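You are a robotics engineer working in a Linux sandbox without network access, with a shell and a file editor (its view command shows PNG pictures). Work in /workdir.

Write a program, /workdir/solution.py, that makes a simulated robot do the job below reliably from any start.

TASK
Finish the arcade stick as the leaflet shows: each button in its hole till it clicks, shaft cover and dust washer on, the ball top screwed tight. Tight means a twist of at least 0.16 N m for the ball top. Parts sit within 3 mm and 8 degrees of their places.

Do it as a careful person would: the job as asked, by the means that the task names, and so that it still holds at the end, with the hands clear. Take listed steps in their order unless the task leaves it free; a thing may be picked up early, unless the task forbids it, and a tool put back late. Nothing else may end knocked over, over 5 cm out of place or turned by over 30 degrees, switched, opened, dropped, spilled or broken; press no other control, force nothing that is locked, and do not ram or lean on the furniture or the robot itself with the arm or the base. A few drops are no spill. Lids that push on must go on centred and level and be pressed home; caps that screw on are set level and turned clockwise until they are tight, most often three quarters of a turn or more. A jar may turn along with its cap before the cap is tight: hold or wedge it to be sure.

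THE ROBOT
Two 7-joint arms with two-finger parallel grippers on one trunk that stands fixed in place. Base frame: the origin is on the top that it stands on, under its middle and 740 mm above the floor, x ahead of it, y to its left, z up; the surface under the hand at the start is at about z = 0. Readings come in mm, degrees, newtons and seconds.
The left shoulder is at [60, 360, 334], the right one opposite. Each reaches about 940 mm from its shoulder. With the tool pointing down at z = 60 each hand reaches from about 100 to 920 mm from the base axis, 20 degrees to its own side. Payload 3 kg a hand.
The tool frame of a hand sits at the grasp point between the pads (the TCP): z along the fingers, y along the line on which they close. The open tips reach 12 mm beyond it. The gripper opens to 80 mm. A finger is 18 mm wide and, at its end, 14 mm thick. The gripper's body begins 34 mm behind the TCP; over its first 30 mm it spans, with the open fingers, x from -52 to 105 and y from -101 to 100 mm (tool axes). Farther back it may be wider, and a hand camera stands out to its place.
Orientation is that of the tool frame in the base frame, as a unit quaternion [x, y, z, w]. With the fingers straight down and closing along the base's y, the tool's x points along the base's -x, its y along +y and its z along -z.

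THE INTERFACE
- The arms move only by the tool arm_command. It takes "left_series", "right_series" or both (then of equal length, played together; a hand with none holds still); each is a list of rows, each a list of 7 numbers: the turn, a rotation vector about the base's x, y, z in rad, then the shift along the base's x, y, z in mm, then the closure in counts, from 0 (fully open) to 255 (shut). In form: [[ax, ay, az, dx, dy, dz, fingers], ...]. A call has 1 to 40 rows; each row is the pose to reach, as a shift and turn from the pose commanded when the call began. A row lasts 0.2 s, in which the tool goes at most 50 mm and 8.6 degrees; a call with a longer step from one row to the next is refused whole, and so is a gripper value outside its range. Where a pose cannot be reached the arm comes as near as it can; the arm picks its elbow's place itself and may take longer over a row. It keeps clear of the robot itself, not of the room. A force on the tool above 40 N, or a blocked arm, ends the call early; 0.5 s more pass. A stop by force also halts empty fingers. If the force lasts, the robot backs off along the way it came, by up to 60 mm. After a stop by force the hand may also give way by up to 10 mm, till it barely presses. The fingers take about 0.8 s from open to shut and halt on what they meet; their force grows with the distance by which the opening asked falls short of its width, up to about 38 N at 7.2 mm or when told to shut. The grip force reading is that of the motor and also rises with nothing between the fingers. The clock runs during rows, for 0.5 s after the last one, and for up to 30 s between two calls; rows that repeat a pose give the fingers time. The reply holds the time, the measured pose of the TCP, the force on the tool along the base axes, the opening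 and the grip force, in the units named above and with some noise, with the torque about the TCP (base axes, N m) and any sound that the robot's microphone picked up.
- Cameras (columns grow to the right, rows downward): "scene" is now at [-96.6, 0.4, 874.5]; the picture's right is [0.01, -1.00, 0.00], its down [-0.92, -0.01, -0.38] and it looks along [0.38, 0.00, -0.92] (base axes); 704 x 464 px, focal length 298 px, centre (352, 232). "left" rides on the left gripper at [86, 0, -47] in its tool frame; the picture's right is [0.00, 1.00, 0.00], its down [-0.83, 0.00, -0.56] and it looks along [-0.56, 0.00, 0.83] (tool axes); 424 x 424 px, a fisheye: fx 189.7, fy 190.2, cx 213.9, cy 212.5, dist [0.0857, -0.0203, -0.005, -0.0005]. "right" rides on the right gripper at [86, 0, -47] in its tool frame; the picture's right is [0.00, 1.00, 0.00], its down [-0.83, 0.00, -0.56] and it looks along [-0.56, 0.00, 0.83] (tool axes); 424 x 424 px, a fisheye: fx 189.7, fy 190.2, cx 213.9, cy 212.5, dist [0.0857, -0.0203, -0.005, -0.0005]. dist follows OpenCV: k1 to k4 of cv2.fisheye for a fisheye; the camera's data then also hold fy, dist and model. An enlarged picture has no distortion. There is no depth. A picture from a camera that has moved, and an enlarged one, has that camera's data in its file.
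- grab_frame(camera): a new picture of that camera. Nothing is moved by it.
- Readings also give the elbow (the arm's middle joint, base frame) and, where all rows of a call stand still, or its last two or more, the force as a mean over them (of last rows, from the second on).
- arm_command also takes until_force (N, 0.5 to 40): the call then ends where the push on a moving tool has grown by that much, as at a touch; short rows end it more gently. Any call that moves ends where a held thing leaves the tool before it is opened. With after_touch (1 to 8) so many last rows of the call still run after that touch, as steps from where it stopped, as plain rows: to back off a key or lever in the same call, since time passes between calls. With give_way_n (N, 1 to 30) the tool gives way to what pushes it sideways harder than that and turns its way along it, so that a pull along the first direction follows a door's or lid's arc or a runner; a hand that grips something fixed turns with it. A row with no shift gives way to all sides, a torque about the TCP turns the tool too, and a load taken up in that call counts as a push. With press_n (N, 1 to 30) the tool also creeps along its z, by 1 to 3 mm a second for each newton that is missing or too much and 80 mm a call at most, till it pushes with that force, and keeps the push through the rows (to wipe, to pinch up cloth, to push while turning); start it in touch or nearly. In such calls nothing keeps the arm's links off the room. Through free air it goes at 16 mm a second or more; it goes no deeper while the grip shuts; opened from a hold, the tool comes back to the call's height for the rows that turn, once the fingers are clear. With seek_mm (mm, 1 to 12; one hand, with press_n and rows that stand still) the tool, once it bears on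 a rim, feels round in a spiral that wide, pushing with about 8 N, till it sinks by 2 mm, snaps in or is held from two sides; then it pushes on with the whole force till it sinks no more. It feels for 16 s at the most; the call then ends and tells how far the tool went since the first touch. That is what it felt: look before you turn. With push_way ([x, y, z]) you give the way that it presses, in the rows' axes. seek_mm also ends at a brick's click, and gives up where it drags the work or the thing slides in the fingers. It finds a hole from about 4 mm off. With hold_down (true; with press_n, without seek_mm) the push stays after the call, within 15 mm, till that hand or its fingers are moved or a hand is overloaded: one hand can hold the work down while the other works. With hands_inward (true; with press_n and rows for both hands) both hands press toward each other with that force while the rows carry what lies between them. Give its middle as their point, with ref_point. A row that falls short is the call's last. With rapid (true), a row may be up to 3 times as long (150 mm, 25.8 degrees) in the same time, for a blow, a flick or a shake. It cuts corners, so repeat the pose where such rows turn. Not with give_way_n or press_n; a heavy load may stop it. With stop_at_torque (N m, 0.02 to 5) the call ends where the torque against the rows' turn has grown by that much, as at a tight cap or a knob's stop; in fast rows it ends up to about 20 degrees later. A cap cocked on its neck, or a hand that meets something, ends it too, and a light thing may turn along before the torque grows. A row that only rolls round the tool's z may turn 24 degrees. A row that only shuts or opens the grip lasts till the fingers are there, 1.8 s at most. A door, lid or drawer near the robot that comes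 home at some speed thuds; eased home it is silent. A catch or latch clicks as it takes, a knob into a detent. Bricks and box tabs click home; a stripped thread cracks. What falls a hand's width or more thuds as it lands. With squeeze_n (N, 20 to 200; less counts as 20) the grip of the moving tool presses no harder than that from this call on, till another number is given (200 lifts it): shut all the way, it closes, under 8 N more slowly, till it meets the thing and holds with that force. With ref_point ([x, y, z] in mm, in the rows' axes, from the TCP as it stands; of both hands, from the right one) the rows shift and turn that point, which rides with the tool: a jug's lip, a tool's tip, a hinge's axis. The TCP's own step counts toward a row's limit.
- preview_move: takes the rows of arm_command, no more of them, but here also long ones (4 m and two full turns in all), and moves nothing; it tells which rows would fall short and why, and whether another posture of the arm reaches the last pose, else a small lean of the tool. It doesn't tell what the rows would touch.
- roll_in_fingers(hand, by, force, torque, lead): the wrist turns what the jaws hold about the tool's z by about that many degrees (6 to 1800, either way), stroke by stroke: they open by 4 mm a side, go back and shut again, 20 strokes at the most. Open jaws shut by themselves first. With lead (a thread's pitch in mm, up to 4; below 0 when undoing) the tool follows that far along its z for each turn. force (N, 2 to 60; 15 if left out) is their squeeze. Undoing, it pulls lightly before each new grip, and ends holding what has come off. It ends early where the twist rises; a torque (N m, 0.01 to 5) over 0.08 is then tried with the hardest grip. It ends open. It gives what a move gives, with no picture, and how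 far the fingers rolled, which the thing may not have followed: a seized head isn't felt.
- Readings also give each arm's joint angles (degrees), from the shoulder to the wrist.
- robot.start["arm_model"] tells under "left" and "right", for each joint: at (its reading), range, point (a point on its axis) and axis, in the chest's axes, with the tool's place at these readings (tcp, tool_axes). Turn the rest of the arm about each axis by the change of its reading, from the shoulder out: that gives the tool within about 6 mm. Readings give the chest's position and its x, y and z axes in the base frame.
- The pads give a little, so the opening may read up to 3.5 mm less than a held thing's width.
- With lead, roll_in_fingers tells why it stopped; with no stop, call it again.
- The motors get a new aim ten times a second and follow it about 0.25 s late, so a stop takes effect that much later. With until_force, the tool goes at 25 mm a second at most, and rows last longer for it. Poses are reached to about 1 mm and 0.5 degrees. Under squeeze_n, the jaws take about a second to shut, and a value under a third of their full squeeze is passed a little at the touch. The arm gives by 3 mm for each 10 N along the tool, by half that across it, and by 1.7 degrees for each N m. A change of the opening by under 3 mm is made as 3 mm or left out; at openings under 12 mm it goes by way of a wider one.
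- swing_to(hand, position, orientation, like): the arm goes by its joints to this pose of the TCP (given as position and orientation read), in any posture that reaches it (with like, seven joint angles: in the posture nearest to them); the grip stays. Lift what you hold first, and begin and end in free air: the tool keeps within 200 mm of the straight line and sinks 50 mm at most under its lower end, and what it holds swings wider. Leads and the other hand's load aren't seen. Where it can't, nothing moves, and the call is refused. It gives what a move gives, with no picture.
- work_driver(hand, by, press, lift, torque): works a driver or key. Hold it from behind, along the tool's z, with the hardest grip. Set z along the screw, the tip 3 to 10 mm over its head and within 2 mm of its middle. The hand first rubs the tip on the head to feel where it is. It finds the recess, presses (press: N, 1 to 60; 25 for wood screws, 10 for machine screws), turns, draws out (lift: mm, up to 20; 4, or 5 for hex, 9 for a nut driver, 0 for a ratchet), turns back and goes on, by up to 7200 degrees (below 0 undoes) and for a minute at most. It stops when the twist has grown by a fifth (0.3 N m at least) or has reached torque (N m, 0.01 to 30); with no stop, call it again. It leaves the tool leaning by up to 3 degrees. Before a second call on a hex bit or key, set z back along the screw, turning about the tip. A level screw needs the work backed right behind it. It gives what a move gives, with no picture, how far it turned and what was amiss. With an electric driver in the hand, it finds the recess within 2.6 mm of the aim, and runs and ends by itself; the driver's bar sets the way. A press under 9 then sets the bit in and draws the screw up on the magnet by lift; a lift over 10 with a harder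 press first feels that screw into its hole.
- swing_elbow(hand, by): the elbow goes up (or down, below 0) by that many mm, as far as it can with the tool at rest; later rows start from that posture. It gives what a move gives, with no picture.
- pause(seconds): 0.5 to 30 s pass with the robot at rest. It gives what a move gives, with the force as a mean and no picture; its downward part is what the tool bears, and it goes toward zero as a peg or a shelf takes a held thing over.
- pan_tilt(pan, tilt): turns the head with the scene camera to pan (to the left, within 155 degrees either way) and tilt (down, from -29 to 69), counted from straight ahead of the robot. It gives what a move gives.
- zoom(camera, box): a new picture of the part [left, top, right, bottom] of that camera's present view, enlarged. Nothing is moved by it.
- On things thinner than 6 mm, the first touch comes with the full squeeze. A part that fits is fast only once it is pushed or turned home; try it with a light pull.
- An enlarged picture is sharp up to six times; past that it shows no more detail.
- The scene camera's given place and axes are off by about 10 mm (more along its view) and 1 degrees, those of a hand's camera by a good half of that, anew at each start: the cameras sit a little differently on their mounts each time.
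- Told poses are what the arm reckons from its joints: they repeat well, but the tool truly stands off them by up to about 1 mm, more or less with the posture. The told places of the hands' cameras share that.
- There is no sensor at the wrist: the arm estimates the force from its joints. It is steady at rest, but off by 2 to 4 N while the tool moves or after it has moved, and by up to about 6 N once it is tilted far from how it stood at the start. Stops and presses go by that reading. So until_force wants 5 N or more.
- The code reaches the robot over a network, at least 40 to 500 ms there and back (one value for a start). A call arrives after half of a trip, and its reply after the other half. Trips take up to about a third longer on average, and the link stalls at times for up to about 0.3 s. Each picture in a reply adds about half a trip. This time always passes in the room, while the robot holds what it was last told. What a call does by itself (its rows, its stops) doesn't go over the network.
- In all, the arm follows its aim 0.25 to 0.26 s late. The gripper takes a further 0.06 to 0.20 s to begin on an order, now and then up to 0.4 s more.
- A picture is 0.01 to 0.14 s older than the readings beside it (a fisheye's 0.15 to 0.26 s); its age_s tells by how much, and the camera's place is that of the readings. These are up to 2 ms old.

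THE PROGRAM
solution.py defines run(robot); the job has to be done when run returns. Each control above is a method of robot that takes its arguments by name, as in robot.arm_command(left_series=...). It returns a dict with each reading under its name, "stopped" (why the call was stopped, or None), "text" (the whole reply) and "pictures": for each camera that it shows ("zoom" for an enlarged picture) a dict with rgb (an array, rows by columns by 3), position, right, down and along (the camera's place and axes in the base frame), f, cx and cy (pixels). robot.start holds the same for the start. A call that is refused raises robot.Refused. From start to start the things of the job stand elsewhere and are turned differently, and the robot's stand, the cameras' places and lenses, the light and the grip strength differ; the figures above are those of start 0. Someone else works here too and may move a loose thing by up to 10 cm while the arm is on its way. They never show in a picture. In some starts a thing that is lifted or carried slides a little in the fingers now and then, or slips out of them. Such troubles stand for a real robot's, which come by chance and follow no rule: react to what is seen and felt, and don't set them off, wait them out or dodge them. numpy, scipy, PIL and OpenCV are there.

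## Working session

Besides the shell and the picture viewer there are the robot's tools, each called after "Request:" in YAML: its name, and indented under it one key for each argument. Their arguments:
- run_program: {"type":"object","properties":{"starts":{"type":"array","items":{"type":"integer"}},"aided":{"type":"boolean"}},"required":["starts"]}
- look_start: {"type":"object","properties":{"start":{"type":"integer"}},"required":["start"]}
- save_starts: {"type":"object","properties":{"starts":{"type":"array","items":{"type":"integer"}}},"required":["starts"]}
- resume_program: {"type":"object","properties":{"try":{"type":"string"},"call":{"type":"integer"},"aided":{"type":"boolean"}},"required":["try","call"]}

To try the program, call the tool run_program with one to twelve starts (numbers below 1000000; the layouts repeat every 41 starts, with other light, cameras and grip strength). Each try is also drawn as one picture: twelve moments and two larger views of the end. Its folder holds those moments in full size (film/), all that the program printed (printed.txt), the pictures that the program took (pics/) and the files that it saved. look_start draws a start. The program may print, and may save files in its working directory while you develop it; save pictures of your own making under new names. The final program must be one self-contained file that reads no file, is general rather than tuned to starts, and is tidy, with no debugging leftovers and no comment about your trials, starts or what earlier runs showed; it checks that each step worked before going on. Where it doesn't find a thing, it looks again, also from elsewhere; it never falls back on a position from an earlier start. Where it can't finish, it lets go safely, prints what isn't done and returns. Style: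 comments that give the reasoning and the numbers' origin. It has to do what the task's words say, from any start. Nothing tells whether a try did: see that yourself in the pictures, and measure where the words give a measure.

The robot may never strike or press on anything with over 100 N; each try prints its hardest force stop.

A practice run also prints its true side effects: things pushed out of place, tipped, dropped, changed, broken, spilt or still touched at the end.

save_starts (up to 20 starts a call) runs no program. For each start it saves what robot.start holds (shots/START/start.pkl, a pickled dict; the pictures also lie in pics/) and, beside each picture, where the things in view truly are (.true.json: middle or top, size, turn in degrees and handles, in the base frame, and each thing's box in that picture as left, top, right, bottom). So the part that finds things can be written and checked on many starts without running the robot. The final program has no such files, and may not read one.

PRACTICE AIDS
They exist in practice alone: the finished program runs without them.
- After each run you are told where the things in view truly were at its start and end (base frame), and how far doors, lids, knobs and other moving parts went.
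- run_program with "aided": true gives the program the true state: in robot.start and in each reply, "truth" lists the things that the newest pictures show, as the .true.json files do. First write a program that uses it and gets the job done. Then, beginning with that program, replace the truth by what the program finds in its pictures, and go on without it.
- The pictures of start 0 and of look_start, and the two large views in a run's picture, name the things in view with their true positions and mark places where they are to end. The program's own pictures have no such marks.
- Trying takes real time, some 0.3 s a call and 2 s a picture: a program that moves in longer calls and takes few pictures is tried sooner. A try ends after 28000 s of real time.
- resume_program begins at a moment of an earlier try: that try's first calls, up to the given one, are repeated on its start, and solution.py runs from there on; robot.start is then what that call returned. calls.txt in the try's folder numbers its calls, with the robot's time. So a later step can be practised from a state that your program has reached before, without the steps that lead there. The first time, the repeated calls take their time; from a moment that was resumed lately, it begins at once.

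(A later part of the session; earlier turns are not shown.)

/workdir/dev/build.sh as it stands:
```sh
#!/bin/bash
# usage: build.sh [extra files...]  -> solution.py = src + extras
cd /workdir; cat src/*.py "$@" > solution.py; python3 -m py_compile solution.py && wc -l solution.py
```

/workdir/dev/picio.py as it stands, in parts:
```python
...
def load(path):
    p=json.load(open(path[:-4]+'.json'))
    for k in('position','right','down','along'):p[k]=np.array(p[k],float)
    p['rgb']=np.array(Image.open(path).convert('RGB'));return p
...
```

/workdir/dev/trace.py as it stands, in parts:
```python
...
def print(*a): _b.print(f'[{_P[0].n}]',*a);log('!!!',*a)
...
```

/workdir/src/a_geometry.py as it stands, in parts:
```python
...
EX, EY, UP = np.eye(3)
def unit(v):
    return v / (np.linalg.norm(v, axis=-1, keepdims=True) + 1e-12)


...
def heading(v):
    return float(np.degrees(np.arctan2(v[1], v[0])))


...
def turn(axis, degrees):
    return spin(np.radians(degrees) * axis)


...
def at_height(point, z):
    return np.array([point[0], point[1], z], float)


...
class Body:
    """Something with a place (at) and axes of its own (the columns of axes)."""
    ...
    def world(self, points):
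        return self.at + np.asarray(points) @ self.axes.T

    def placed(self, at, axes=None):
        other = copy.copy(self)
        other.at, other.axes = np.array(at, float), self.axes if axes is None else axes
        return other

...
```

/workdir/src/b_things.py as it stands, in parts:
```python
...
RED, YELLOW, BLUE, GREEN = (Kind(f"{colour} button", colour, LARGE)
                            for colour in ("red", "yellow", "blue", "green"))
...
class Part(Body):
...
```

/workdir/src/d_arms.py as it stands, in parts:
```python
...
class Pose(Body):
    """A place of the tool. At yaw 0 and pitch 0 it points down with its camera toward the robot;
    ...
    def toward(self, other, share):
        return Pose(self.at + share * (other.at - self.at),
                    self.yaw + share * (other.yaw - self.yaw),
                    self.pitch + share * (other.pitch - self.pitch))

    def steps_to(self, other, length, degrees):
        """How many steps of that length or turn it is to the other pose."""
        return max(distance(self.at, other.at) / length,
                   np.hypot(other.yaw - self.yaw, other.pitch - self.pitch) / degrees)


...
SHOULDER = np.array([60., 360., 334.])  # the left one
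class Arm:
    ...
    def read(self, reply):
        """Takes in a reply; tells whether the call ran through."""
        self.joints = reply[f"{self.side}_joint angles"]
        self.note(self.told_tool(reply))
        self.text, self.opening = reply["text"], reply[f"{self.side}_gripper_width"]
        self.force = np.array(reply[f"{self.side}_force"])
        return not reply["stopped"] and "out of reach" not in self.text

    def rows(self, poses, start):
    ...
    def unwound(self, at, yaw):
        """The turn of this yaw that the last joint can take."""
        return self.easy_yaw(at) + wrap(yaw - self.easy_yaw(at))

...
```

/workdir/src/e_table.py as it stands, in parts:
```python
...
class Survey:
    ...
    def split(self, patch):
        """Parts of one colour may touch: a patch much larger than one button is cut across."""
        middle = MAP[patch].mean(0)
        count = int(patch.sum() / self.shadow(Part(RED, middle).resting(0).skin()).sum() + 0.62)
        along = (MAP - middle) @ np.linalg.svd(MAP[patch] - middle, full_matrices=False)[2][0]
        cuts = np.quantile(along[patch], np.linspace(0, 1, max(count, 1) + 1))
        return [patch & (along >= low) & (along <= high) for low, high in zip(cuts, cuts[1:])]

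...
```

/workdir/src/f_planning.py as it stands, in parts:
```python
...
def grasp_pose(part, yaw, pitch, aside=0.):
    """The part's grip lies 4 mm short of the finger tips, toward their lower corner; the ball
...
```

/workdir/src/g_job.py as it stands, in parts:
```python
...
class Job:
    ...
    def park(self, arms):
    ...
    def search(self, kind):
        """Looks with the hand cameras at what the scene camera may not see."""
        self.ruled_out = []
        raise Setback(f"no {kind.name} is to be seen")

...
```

Request:
run_program:
  starts: [0,1,2,3]
  aided: true

```text
start 0: the program ran to its end; ended at 44 s after 434 calls; force stops 0; side effects: none; picture: runs/018_start0/film.png
truly, at the start (base frame, mm): arcade stick case middle [320.0, -15.0, 45.0], turned -90.0 degrees; shaft cover middle [296.0, 224.0, 14.0], turned -127.0 degrees; dust washer middle [387.0, 227.0, 23.0], turned -93.0 degrees; large blue button middle [421.0, -183.0, 14.0], turned 77.0 degrees; large yellow button middle [450.0, -5.0, 14.0], turned -53.0 degrees; large red button middle [310.0, -309.0, 14.0], turned 80.0 degrees; large green button middle [100.0, -134.0, 14.0], turned -18.0 degrees; large red button middle [170.0, 7.0, 14.0], turned 39.0 degrees; large blue button middle [254.0, -249.0, 14.0], turned 54.0 degrees; small orange button middle [84.0, 91.0, 14.0], turned 175.0 degrees; ball top middle [170.0, 98.0, 16.0], turned 23.0 degrees; arcade stick leaflet middle [597.0, -45.0, 133.0], turned -87.0 degrees; hard drive middle [408.0, 317.0, 54.0], turned -90.0 degrees; hard drive middle [408.0, 355.0, 54.0], turned -90.0 degrees; hard drive middle [408.0, 393.0, 54.0], turned -90.0 degrees; hard drive middle [408.0, 431.0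, 54.0], turned -90.0 degrees
truly, at the end (base frame, mm): arcade stick case middle [320.0, -15.0, 45.0], turned -90.0 degrees; shaft cover middle [296.0, 224.0, 14.0], turned -127.0 degrees; dust washer middle [387.0, 227.0, 23.0], turned -93.0 degrees; large blue button middle [421.0, -183.0, 14.0], turned 77.0 degrees; large yellow button middle [450.0, -5.0, 14.0], turned -53.0 degrees; large red button middle [310.0, -309.0, 14.0], turned 80.0 degrees; large green button middle [100.0, -134.0, 14.0], turned -18.0 degrees; large red button middle [170.0, 7.0, 14.0], turned 39.0 degrees; large blue button middle [254.0, -249.0, 14.0], turned 54.0 degrees; small orange button middle [84.0, 91.0, 14.0], turned 175.0 degrees; ball top middle [170.0, 98.0, 16.0], turned 23.0 degrees; server frame middle [320.0, 635.0, 25.0], turned -90.0 degrees; drive spacer middle [465.0, 635.0, 10.0], turned -90.0 degrees; hard drive middle [408.0, 431.0, 54.0], turned -90.0 degrees; game server leaflet middle [619.0, 635.0, 133.0], turned -90.0 degrees; thumb nut middle [334.0, 431.0, 26.0], turned -90.0 degrees

start 1: the program ran to its end; ended at 165 s after 434 calls; force stops 0; side effects: none; picture: runs/018_start1/film.png
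truly, at the start (base frame, mm): arcade stick case middle [204.0, -72.0, 45.0], turned 106.0 degrees; shaft cover middle [364.0, 55.0, 14.0], turned -48.0 degrees; dust washer middle [310.0, 182.0, 23.0], turned -88.0 degrees; large blue button middle [218.0, -312.0, 14.0], turned -44.0 degrees; large yellow button middle [89.0, 135.0, 14.0], turned 17.0 degrees; large red button middle [361.0, -377.0, 14.0], turned -109.0 degrees; large green button middle [406.0, -170.0, 14.0], turned -33.0 degrees; large red button middle [327.0, -288.0, 14.0], turned -27.0 degrees; large blue button middle [434.0, -259.0, 14.0], turned 112.0 degrees; small orange button middle [514.0, 213.0, 14.0], turned -36.0 degrees; ball top middle [193.0, 122.0, 16.0], turned 42.0 degrees; arcade stick leaflet middle [585.0, -114.0, 133.0], turned -93.0 degrees; hard drive middle [408.0, 267.0, 54.0], turned -90.0 degrees; hard drive middle [408.0, 305.0, 54.0], turned -90.0 degrees; hard drive middle [408.0, 343.0, 54.0], turned -90.0 degrees; hard drive middle [408.0, 381.0, 54.0], turned -90.0 degrees
truly, at the end (base frame, mm): arcade stick case middle [204.0, -72.0, 45.0], turned 106.0 degrees; shaft cover middle [364.0, 55.0, 14.0], turned -48.0 degrees; dust washer middle [310.0, 182.0, 23.0], turned -88.0 degrees; large blue button middle [218.0, -312.0, 14.0], turned -44.0 degrees; large yellow button middle [89.0, 135.0, 14.0], turned 17.0 degrees; large red button middle [361.0, -377.0, 14.0], turned -109.0 degrees; large green button middle [406.0, -170.0, 14.0], turned -33.0 degrees; large red button middle [327.0, -288.0, 14.0], turned -27.0 degrees; large blue button middle [434.0, -259.0, 14.0], turned 112.0 degrees; small orange button middle [514.0, 213.0, 14.0], turned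 -36.0 degrees; ball top middle [193.0, 122.0, 16.0], turned 42.0 degrees; server frame middle [320.0, 585.0, 25.0], turned -90.0 degrees; drive spacer middle [465.0, 585.0, 10.0], turned -90.0 degrees; game server leaflet middle [619.0, 585.0, 133.0], turned -90.0 degrees; card holder middle [340.0, 847.0, 11.0], turned -90.0 degrees

start 2: the program ran to its end; ended at 143 s after 434 calls; force stops 0; side effects: none; picture: runs/018_start2/film.png
truly, at the start (base frame, mm): arcade stick case middle [248.0, 31.0, 45.0], turned 172.0 degrees; shaft cover middle [395.0, -159.0, 14.0], turned 178.0 degrees; dust washer middle [366.0, 283.0, 23.0], turned -118.0 degrees; large blue button middle [115.0, -121.0, 14.0], turned -30.0 degrees; large yellow button middle [163.0, 265.0, 14.0], turned -158.0 degrees; large red button middle [410.0, -235.0, 14.0], turned -172.0 degrees; large green button middle [205.0, -270.0, 14.0], turned 71.0 degrees; large red button middle [342.0, -207.0, 14.0], turned -88.0 degrees; large blue button middle [190.0, -154.0, 14.0], turned 165.0 degrees; small orange button middle [463.0, 74.0, 14.0], turned 31.0 degrees; ball top middle [268.0, 225.0, 16.0], turned 109.0 degrees; arcade stick leaflet middle [615.0, 58.0, 133.0], turned -89.0 degrees; hard drive middle [408.0, 367.0, 54.0], turned -90.0 degrees; hard drive middle [408.0, 405.0, 54.0], turned -90.0 degrees; hard drive middle [408.0, 443.0, 54.0], turned -90.0 degrees; hard drive middle [408.0, 481.0, 54.0], turned -90.0 degrees
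truly, at the end (base frame, mm): arcade stick case middle [248.0, 31.0, 45.0], turned 172.0 degrees; shaft cover middle [395.0, -159.0, 14.0], turned 178.0 degrees; dust washer middle [366.0, 283.0, 23.0], turned -118.0 degrees; large blue button middle [115.0, -121.0, 14.0], turned -30.0 degrees; large yellow button middle [163.0, 265.0, 14.0], turned -158.0 degrees; large red button middle [410.0, -235.0, 14.0], turned -172.0 degrees; large green button middle [205.0, -270.0, 14.0], turned 71.0 degrees; large red button middle [342.0, -207.0, 14.0], turned -88.0 degrees; large blue button middle [190.0, -154.0, 14.0], turned 165.0 degrees; small orange button middle [463.0, 74.0, 14.0], turned 31.0 degrees; ball top middle [268.0, 225.0, 16.0], turned 109.0 degrees; server frame middle [320.0, 685.0, 25.0], turned -90.0 degrees; hard drive middle [408.0, 481.0, 54.0], turned -90.0 degrees; thumb nut middle [334.0, 481.0, 26.0], turned -90.0 degrees; drive spacer middle [465.0, 685.0, 10.0], turned -90.0 degrees; hard drive middle [408.0, 443.0, 54.0], turned -90.0 degrees

start 3: the program ran to its end; ended at 31 s after 434 calls; force stops 0; side effects: none; picture: runs/018_start3/film.png
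truly, at the start (base frame, mm): arcade stick case middle [327.0, -107.0, 45.0], turned -86.0 degrees; shaft cover middle [213.0, 149.0, 14.0], turned -160.0 degrees; dust washer middle [320.0, 132.0, 23.0], turned -73.0 degrees; large blue button middle [388.0, -325.0, 14.0], turned 46.0 degrees; large yellow button middle [143.0, 38.0, 14.0], turned 143.0 degrees; large red button middle [81.0, -231.0, 14.0], turned -95.0 degrees; large green button middle [387.0, -409.0, 14.0], turned 6.0 degrees; large red button middle [207.0, -334.0, 14.0], turned 11.0 degrees; large blue button middle [129.0, -87.0, 14.0], turned 98.0 degrees; small orange button middle [156.0, 108.0, 14.0], turned -128.0 degrees; ball top middle [228.0, 203.0, 16.0], turned -152.0 degrees; arcade stick leaflet middle [594.0, -37.0, 133.0], turned -86.0 degrees; hard drive middle [408.0, 267.0, 54.0], turned -90.0 degrees; hard drive middle [408.0, 305.0, 54.0], turned -90.0 degrees; hard drive middle [408.0, 343.0, 54.0], turned -90.0 degrees; antenna middle [334.0, 261.0, 47.0], turned -90.0 degrees
truly, at the end (base frame, mm): arcade stick case middle [327.0, -107.0, 45.0], turned -86.0 degrees; shaft cover middle [213.0, 149.0, 14.0], turned -160.0 degrees; dust washer middle [320.0, 132.0, 23.0], turned -73.0 degrees; large blue button middle [388.0, -325.0, 14.0], turned 46.0 degrees; large yellow button middle [143.0, 38.0, 14.0], turned 143.0 degrees; large red button middle [81.0, -231.0, 14.0], turned -95.0 degrees; large green button middle [387.0, -409.0, 14.0], turned 6.0 degrees; large red button middle [207.0, -334.0, 14.0], turned 11.0 degrees; large blue button middle [129.0, -87.0, 14.0], turned 98.0 degrees; small orange button middle [156.0, 108.0, 14.0], turned -128.0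 degrees; ball top middle [228.0, 203.0, 16.0], turned -152.0 degrees; server frame middle [320.0, 585.0, 25.0], turned -90.0 degrees; drive spacer middle [465.0, 585.0, 10.0], turned -90.0 degrees; game server leaflet middle [618.0, 585.0, 133.0], turned -90.0 degrees; card holder middle [340.0, 847.0, 11.0], turned -90.0 degrees
```

```bash
cd /workdir; cat > dev/t6.py <<'E'
exec(open('dev/lib.py').read())
import re
D=[x for s in range(4) for x in pickle.load(open(f'runs/018_start{s}/reach.pkl','rb'))]
def code(t):
    if 'every row' in t: return '#'
    m=re.search(r'\(row \d+: ([^;]*);',t).group(1)
    c='b' if 'body' in m else 'o' if 'other arm' in m else 'j' if 'joint' in m else 'r' if 'reach' in m else '?'
    return c if 'no clear posture' in t or 'no posture' in t else c.upper()
E
python3 - <<'E'
exec(open('/workdir/dev/t6.py').read())
from collections import defaultdict,Counter
G=defaultdict(dict)
for side,xy,at,yaw,pitch,n,t in D: G[xy][pitch,int(round(yaw))%360]=code(t)
keys=list(G)
for grp in (keys[:4],keys[4:]):
    print('     '+''.join(f'{str(k):28}' for k in grp))
    for p in(-33,-24,-12,0,12,24,36,48,57): print(f'{p:4} '+'    '.join(''.join(G[k][p,y] for y in range(0,360,15)) for k in grp))
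print(Counter(re.sub(r'[-\d.]+','N',x[-1].split('(row')[-1]) for x in D).most_common(7))
E
```

```text
     (135, -224)                 (61, 81)                    (81, -231)                  (101, -26)                  
 -33 oooojoo???obb#######booo    bbbbbbbbbbbb####OOOOobjb    oooojoo???ooooooO##Boooo    bbbbbbb#########bbjbbbbb
 -24 oooooooooooob#######oooo    bbbbbbbbbbbb#####OOObjbb    oooooooooooooooooooooooo    bbbbbbb#########bbbbbbbb
 -12 oooooooooooooo##OOOOoooo    bBbbbbBbbbbb########bbbb    oooooooooooooooooooooooo    bJBbbbb#########bbbb##bb
   0 oooooooooooooooooooooooo    BBbbbbBBbbbbBBBBBBB#bbbb    oooooooooooooooooooooooo    b##bjjbb#######bbbbb##bb
  12 oooooooooooooooooooooooo    B##bb###bbbbbBB##BBbbbbb    oooooooooooooooooooooooo    b##Bbjbb#######bbbb####b
  24 oOoooooOoooooooooooooooo    #####OOObbbbbbbbbbbbbbbb    oooooooooooooooooooooooo    ####jbbbbbbbb#bbbbb#####
  36 oOOOJOO#oooooooooo?????o    ####OOOOoobbbbbbbbbbjbbb    oooojooooooooooooo?????o    ####jbbbbbbbbbbbboo#####
  48 OOO#JOO##oooooooo???????    ####Ooooooobbbbbbbbbjbbb    oooojOooooooooooo???????    ####jbbbbbbbbbbboooO####
  57 B###J#jj#booooooo???????    ####Ooooooobbbbbbbbbjbbb    ?oooJJooooooooooo???????    ####jbbbbbbbbbbooooO####
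     (147, -263)                 (222, 350)                  (107, 251)                  (187, 308)                  
 -33 oooojj??????bb###Bbooooo    ooooooob###?????????j??o    oooooobbbbbboo?????jjooo    ooooooobB###????????jooo
 -24 oooojoo???obbbbbbboooooo    ooooooobb##?????????j?oo    oooooooooobooooooooojooo    ooooooobB####??????jjooo
 -12 oooojooooooobbbbbooooooo    oooooooooO#O???????jj?oo    oooooooooooooooooooooooo    oooooooobbbbbboooooojooo
   0 oooooooooooooooooooooooo    oooooooooOOOOOOooooojooo    oooooooooooooooooooooooo    oooooooooooooooooooojooo
  12 oooooooooooooooooooooooo    ??????????ooooooooobjoo?    oooooooooooooooooooooooo    oooooooooooooooooooojooo
  24 oooojoooooooooooooo???oo    ??????????ooooooooobjOb?    oooooooooooooooooooooooo    o????????ooooooooooojboo
  36 oooojbboooooooooo???????    ???????????ooooooobbJ##?    o???????oooooooooooojooo    ?????????oooooooooobjbbb
  48 ?bb#jjbboooooooo????????    ???????????ooooooobbJ##?    ?????????ooooooooooojooo    ??????????oooooooobbJ##?
  57 ?b##JJbbbooooooo????????    ???????????ooooooobjJ##?    ?????????ooooooooooJJooo    ??????????oooooooobjj##?
[(' N: the arm would meet the other arm; short by N mm and N degrees; no clear posture reaches the last pose from here)', 699), (' N: the arm is stretched; short by N mm and N degrees; no clear posture reaches the last pose from here)', 189), ('every row is in reach', 186), (' N: the arm would meet the other arm; short by N mm and N degrees; no clear posture reaches the last pose from here; it does with the tool turned by [N, N, N] degrees about the base axes)', 167), (" N: the arm would meet the robot's body; short by N mm and N degrees; no clear posture reaches the last pose from here)", 146), (" N: the arm would meet the robot's body; short by N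 mm and N degrees; no clear posture reaches the last pose from here; it does with the tool turned by [N, N, N] degrees about the base axes)", 144), (' N: the arm would meet the other arm; short by N mm and N degrees; another posture of the arm reaches the last pose)', 45)]
```

```bash
cd /workdir; tail -32 runs/012_start0/solution.py; cut -c1-200 runs/012_start0/log.txt | head -40; python3 - <<'E'
import pickle
m=pickle.load(open('/workdir/shots/0/start.pkl','rb'))['arm_model']['left']
print(m if not isinstance(m,dict) else '\n'.join(f'{k}: {v}' for k,v in m.items()))
E
```

```text
        r=A.take(A.r.swing_to(hand=A.side,position=[float(v) for v in p],orientation=[float(v) for v in Rot.from_matrix(R).as_quat()],**kw));A.cp=np.array(p,float);A.cR=R
        print('swing',A.p,A.q,extra(r),r['time_s'])
    except A.r.Refused as e: print('refused',e)
def run(robot):
    L=Arm(robot,'left');R=Arm(robot,'right')
    L.go(Z(L.p,420));R.go(Z(R.p,420))
    swing(R,[420,-720,420],down(-45),[-45,0,0,100,0,80,0])
    swing(R,[560,-360,420],down(0),[0,0,0,100,0,80,0])
    out={}
    for az in (50,100):
        a=np.radians(az)
        swing(L,[60+500*np.cos(a),360+500*np.sin(a),420],down(az),[-az,0,0,100,0,80,0])
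        robot.grab_frame(camera='scene')
        for x,y in ((81,231),(147,263),(107,251),(187,308),(222,350),(50,183),(254,378),(250,290),(61,81),(101,26)):
            c=np.array([60,360]) if y>150 else np.array([20,0])
            away=np.degrees(np.arctan2(y-c[1],x-c[0]))
            for lean in (0,12,24,36):
              for flip in (0,1):
                for dy in (-40,0,40):
                    yaw=(away+dy+(0 if flip else 180)+100)%360-100
                    pitch=lean if flip else -lean
                    rows=[]
                    def row(p,Rm):
                        rows.append([float(v) for v in Rot.from_matrix(Rm@R.cR.T).as_rotvec()]+[float(v) for v in np.array(p)-R.cp]+[100])
                    Rm=down(yaw,pitch)
                    row([400,-150,300],down(yaw/2));row([330,y/3,200],down(yaw));row(np.array([x,y,28])-Rm[:,2]*110,Rm);row([x,y,28],Rm)
                    out[az,x,y,lean,flip,dy]=robot.preview_move(right_series=rows)['text']
    pickle.dump(out,open('reach.pkl','wb'))
    swing(R,[420,-720,420],down(-45),[-45,0,0,100,0,80,0])
    robot.pan_tilt(pan=60,tilt=35);robot.grab_frame(camera='scene')
    robot.pan_tilt(pan=-60,tilt=35);robot.grab_frame(camera='scene')
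    r=robot.pan_tilt(pan=0,tilt=65);print(list(r['pictures']),r['text'][-300:])
left go [611.  262.2 420. ] -> [610.4 262.6 419.8] err [-0.6  0.4 -0.2] 0.0 f [0.4 0.4 1.7] w 80.1  t 1.0
right go [ 489.2 -230.8  420. ] -> [ 488.7 -230.9  419.8] err [-0.5 -0.1 -0.2] 0.11 f [-1.5  0.1 -2.6] w 80.1  t 2.2
swing [ 420.6 -718.7  419.7] [-47.   -9.4   2.  116.3   0.5  73.2  -0.1]  5.3
swing [ 560.  -361.1  419.7] [ -5.5 -11.    4.9 117.8   1.1  73.3  -1. ]  8.1
swing [380.7 743.4 420.3] [-54.5 -11.2   4.  118.1   1.   72.8  -0.9]  10.5
swing [-27.  852.1 419.4] [-96.6 -11.   -3.2 118.   -0.6  73.1   0.3]  31.4
swing [ 419.2 -721.3  419.7] [-48.6  -9.5   3.2 116.4   0.7  72.9  -0.8]  52.4
[] : [-0.22, -0.29, -0.02]
right_gripper_width: 80.1
right_finger_force: 0.1
right_joint angles: [-48.5, -9.5, 3.1, 116.4, 0.6, 72.8, -0.8]
right_elbow: [83.1, -379.0, 658.9]
chest position: [-0.0, -0.0, 333.8]
chest axes: [[1.0, 0.0, 0.0], [0.0, 1.0, 0.0], [0.0, 0.0, 1.0]]
head pan, tilt: [-0.1, 65.1]
at: [4.79, 1.22, 5.31, 114.13, -0.13, 64.67, 10.15]
range: [[-164.0, 164.0], [-99.0, 99.0], [-164.0, 164.0], [6.0, 174.0], [-164.0, 164.0], [-33.0, 179.0], [-209.0, 119.0]]
point: [[60.0, 360.0, 0.0], [60.0, 360.0, 0.0], [66.7, 359.4, 316.0], [147.9, 345.0, 314.2], [524.3, 277.8, 224.4], [524.3, 277.8, 224.4], [610.9, 262.3, 117.4]]
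axis: [[0.0, 0.0, -1.0], [0.0834, 0.9965, 0.0], [-0.0212, 0.0018, -0.9998], [0.1753, 0.9845, -0.002], [-0.8896, 0.1592, 0.4281], [0.1762, 0.9844, 0.0], [0.0003, -0.0001, 1.0]]
slides: [False, False, False, False, False, False, False]
tcp: [610.9, 262.3, 17.4]
tool_axes: [[-1.0, -0.0001, 0.0003], [-0.0001, 1.0, 0.0001], [-0.0003, 0.0001, -1.0]]
```

```bash
cd /workdir; cat > dev/x2.py <<'E'
def main(job):
    job.park(job.arms);robot=job.robot._r
    out=[]
    def test(arm,p,tag,xy,yaw,pitch,roll=0):
        near=p.placed(p.world([0,0,-60]));hi=p.placed(near.at+60*unit(at_height(p.at-arm.shoulder*[1,np.sign(xy[1])*arm.sign,1],0))+60*UP)
        path=[arm.pose.placed([420,*arm.pose.at[1:]]),hi.placed([420,*hi.at[1:]]),hi,near,p];poses=[]
        for a,b in zip([arm.pose,*path],path):
            c=int(a.steps_to(b,400,30))+1;poses+=[a.toward(b,(j+1)/c) for j in range(c)]
        for k in(-1,-2,-3): poses[k]=Body(poses[k].at,poses[k].axes@turn(EX,roll))
        r=robot.preview_move(**{f'{arm.side}_series':arm.rows(poses,arm.tool)})
        out.append((tag,xy,p.at,yaw,pitch,len(poses),r['text']))
    for xy in[(107,251),(135,224),(187,308)]:
        part=Part(RED,[*xy,14.5]);away=heading(part.at-SHOULDER)
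        for tag,arm in(('own',job.arms[0]),('far',job.arms[1])):
            for d in(-60,-30,0,30,60):
                for pitch in(-39,-33,-24,-12,12,24,36,48,60):
                    yaw=away+d+(180 if pitch<0 else 0)
                    test(arm,grasp_pose(part,arm.unwound(part.at,yaw),pitch),tag,xy,d,pitch)
    _pk.dump(out,open('reach.pkl','wb'))
E
dev/build.sh dev/hook.py dev/trace.py dev/x2.py
```

```text
1529 solution.py
```

Request:
run_program:
  starts: [0]
  aided: true

```text
start 0: the program ran to its end; ended at 31 s after 272 calls; force stops 0; side effects: none; picture: runs/019_start0/film.png
truly, at the start (base frame, mm): arcade stick case middle [320.0, -15.0, 45.0], turned -90.0 degrees; shaft cover middle [296.0, 224.0, 14.0], turned -127.0 degrees; dust washer middle [387.0, 227.0, 23.0], turned -93.0 degrees; large blue button middle [421.0, -183.0, 14.0], turned 77.0 degrees; large yellow button middle [450.0, -5.0, 14.0], turned -53.0 degrees; large red button middle [310.0, -309.0, 14.0], turned 80.0 degrees; large green button middle [100.0, -134.0, 14.0], turned -18.0 degrees; large red button middle [170.0, 7.0, 14.0], turned 39.0 degrees; large blue button middle [254.0, -249.0, 14.0], turned 54.0 degrees; small orange button middle [84.0, 91.0, 14.0], turned 175.0 degrees; ball top middle [170.0, 98.0, 16.0], turned 23.0 degrees; arcade stick leaflet middle [597.0, -45.0, 133.0], turned -87.0 degrees; hard drive middle [408.0, 317.0, 54.0], turned -90.0 degrees; hard drive middle [408.0, 355.0, 54.0], turned -90.0 degrees; hard drive middle [408.0, 393.0, 54.0], turned -90.0 degrees; hard drive middle [408.0, 431.0, 54.0], turned -90.0 degrees
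truly, at the end (base frame, mm): arcade stick case middle [320.0, -15.0, 45.0], turned -90.0 degrees; shaft cover middle [296.0, 224.0, 14.0], turned -127.0 degrees; dust washer middle [387.0, 227.0, 23.0], turned -93.0 degrees; large blue button middle [421.0, -183.0, 14.0], turned 77.0 degrees; large yellow button middle [450.0, -5.0, 14.0], turned -53.0 degrees; large red button middle [310.0, -309.0, 14.0], turned 80.0 degrees; large green button middle [100.0, -134.0, 14.0], turned -18.0 degrees; large red button middle [170.0, 7.0, 14.0], turned 39.0 degrees; large blue button middle [254.0, -249.0, 14.0], turned 54.0 degrees; small orange button middle [84.0, 91.0, 14.0], turned 175.0 degrees; ball top middle [170.0, 98.0, 16.0], turned 23.0 degrees; server frame middle [320.0, 635.0, 25.0], turned -90.0 degrees; drive spacer middle [465.0, 635.0, 10.0], turned -90.0 degrees; hard drive middle [408.0, 431.0, 54.0], turned -90.0 degrees; game server leaflet middle [619.0, 635.0, 133.0], turned -90.0 degrees; thumb nut middle [334.0, 431.0, 26.0], turned -90.0 degrees
```

```bash
cd /workdir; python3 - <<'E'
exec(open('/workdir/dev/t6.py').read())
from collections import defaultdict,Counter
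D=pickle.load(open('runs/019_start0/reach.pkl','rb'))
G=defaultdict(dict)
for side,xy,at,yaw,pitch,n,t in D: G[side,xy][pitch,yaw]=code(t)
print('     '+''.join(f'{str(k):22}' for k in G))
for p in(-39,-33,-24,-12,12,24,36,48,60): print(f'{p:4} '+(' '*17).join(''.join(G[k][p,y] for y in (-60,-30,0,30,60)) for k in G))
for x in D:
    if x[1]==(107,251) and x[3]==0 and x[4] in(-33,36,48): print(x[0],x[4],x[5],x[-1][22:260])
E
```

```text
     ('own', (107, 251))   ('far', (107, 251))   ('own', (135, 224))   ('far', (135, 224))   ('own', (187, 308))   ('far', (187, 308))   
 -39 bb#bb                 bb#bb                 b###b                 b###b                 b###b                 b##??
 -33 jbbjj                 bbbbb                 bJ##b                 b###o                 bB##b                 b##??
 -24 jbbjj                 bbbbb                 jBBJj                 b###b                 jBBJb                 b###?
 -12 jbbbj                 oobbo                 jBBJj                 b###o                 jbbbb                 bbboo
  12 bjjjj                 oooob                 jjjjj                 bbbbb                 jjjbb                 boooo
  24 jjjjj                 bbobo                 jbbbj                 bbbbb                 jjbbb                 bbbb?
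  36 bbbbb                 bbbbb                 b###b                 b#J#b                 bbjbb                 bbb??
  48 bbbbb                 bbjbb                 B####                 B#J##                 b###b                 b##??
  60 bb#bb                 bjJbb                 b####                 jjJ##                 b###b                 b##??
own -33 13 hort: row 12, 13 (row 12: the arm would meet the robot's body; short by 11.0 mm and 0.0 degrees; no clear posture reaches the last pose from here; it does with the tool turned by [6.0, 12.0, 6.0] degrees about the base axes)
own 36 8 hort: row 8 (row 8: the arm would meet the robot's body; short by 33.0 mm and 0.0 degrees; no clear posture reaches the last pose from here; it does with the tool turned by [13.0, 24.0, 12.0] degrees about the base axes)
own 48 8 hort: row 8 (row 8: the arm would meet the robot's body; short by 14.0 mm and 0.0 degrees; no clear posture reaches the last pose from here; it does with the tool turned by [7.0, 11.0, 8.0] degrees about the base axes)
far -33 9 short: row 9 (row 9: the arm would meet the robot's body; short by 6.0 mm and 0.0 degrees; no clear posture reaches the last pose from here; it does with the tool turned by [6.0, 12.0, 6.0] degrees about the base axes)
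far 36 15 short: row 15 (row 15: the arm would meet the robot's body; short by 32.0 mm and 0.0 degrees; no clear posture reaches the last pose from here; it does with the tool turned by [13.0, 24.0, 12.0] degrees about the base axes)
far 48 15 short: row 12, 15 (row 12: joint 5, 6 at its end (1 is at the shoulder); short by 14.0 mm and 11.0 degrees; no clear posture reaches the last pose from here; it does with the tool turned by [7.0, 11.0, 8.0] degrees about the base axes)
```

```bash
cd /workdir; cat > dev/t7.py <<'E'
exec(open('/workdir/dev/t6.py').read())
from scipy.optimize import differential_evolution
P=[];Y=[];M=[]
for side,xy,at,yaw,pitch,n,t in D:
    c=code(t)
    if c in 'j?r' : continue
    (P if abs(xy[1])>150 else M).append((Pose(at,yaw,pitch),np.sign(xy[1]),c not in 'bo'))
for side,xy,at,d,pitch,n,t in pickle.load(open('runs/019_start0/reach.pkl','rb')):
    c=code(t)
    if c in 'j?r': continue
    P.append((Pose(at,heading(np.array([*xy,0])-SHOULDER)+d+(180 if pitch<0 else 0),pitch),1,c not in 'bo'))
for name,S in(('column',P),('mast',M)):
    A=np.array([p.at for p,s,y in S]);R=np.array([p.axes for p,s,y in S]);sg=np.array([s for p,s,y in S]);Y=np.array([y for p,s,y in S])
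    def margin(x):
        cx,b,L,T1,T2,T3,T4,camx,b2=x
        pts=np.array([(0,-L,-b),(0,0,-b),(0,L,-b),(0,-L/2,-b),(0,L/2,-b),(0,0,-b2),(0,0,-207),(camx,0,-65),(0,0,0)]);T=np.array([T1]*5+[T2,T2,T3,T4])
        w=A[:,None]+np.einsum('nij,kj->nki',R,pts)
        d=np.hypot(w[...,0]-cx,w[...,1]-(360*sg[:,None] if name=='column' else 0))
        return (d-T).min(1)
    r=differential_evolution(lambda x:np.logaddexp(0,-margin(x)*(2*Y-1)/4).sum(),[(-40,100),(30,110),(0,110),(60,220),(60,260),(40,200),(30,150),(60,110),(90,200)],seed=1,maxiter=150,tol=1e-4)
    m=margin(r.x);print(name,len(Y),Y.sum(),r.x,'wrong',((m>0)&~Y).sum(),((m<0)&Y).sum(),'ok margins',np.sort(m[Y])[:5],'bad',np.sort(m[~Y])[-8:])
E
python3 dev/t7.py; python3 - <<'E'
import json,glob,numpy as np
out=[]
for s in range(20):
    T={}
    for f in glob.glob(f'/workdir/shots/{s}/pics/*.true.json'):
        d=json.load(open(f));d=d if isinstance(d,list) else d.get('things',d)
        for o in d: T[o['name']+str(o['centre'])]=o
    for o in T.values():
        if any(k in o['name'] for k in('button','ball','cover')):
            c=o['centre'];d=np.hypot(c[0]-60,abs(c[1])-360)
            if d<165: out.append((round(d),s,o['name'],c[:2]))
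for o in sorted(out): print(o)
E
```

```text
column 1225 178 [ 51.96  30.    49.52 139.54 170.56 144.22  92.17  61.86  90.  ] wrong 17 21 ok margins [-7.11 -5.65 -4.66 -4.66 -4.46] bad [ 1.78  1.94  1.99  2.87  2.92  7.16  7.8  12.29]
mast 419 169 [ -3.09  35.71 110.    68.16  60.    45.82  94.2   83.21 142.59] wrong 10 7 ok margins [-7.24 -6.09 -6.09 -2.55 -2.55] bad [ 5.21  8.23 10.88 11.43 11.51 11.82 12.23 12.74]
(119, 9, 'ball top', [107.0, 251.0])
(130, 7, 'large red button', [147.0, -263.0])
(130, 19, 'ball top', [111.0, 240.0])
(131, 3, 'large red button', [81.0, -231.0])
(137, 6, 'small orange button', [187.0, 308.0])
(140, 2, 'large yellow button', [163.0, 265.0])
(145, 5, 'large yellow button', [157.0, 252.0])
(149, 3, 'large red button', [207.0, -334.0])
(155, 4, 'large green button', [135.0, -224.0])
(162, 10, 'shaft cover', [222.0, 350.0])
```

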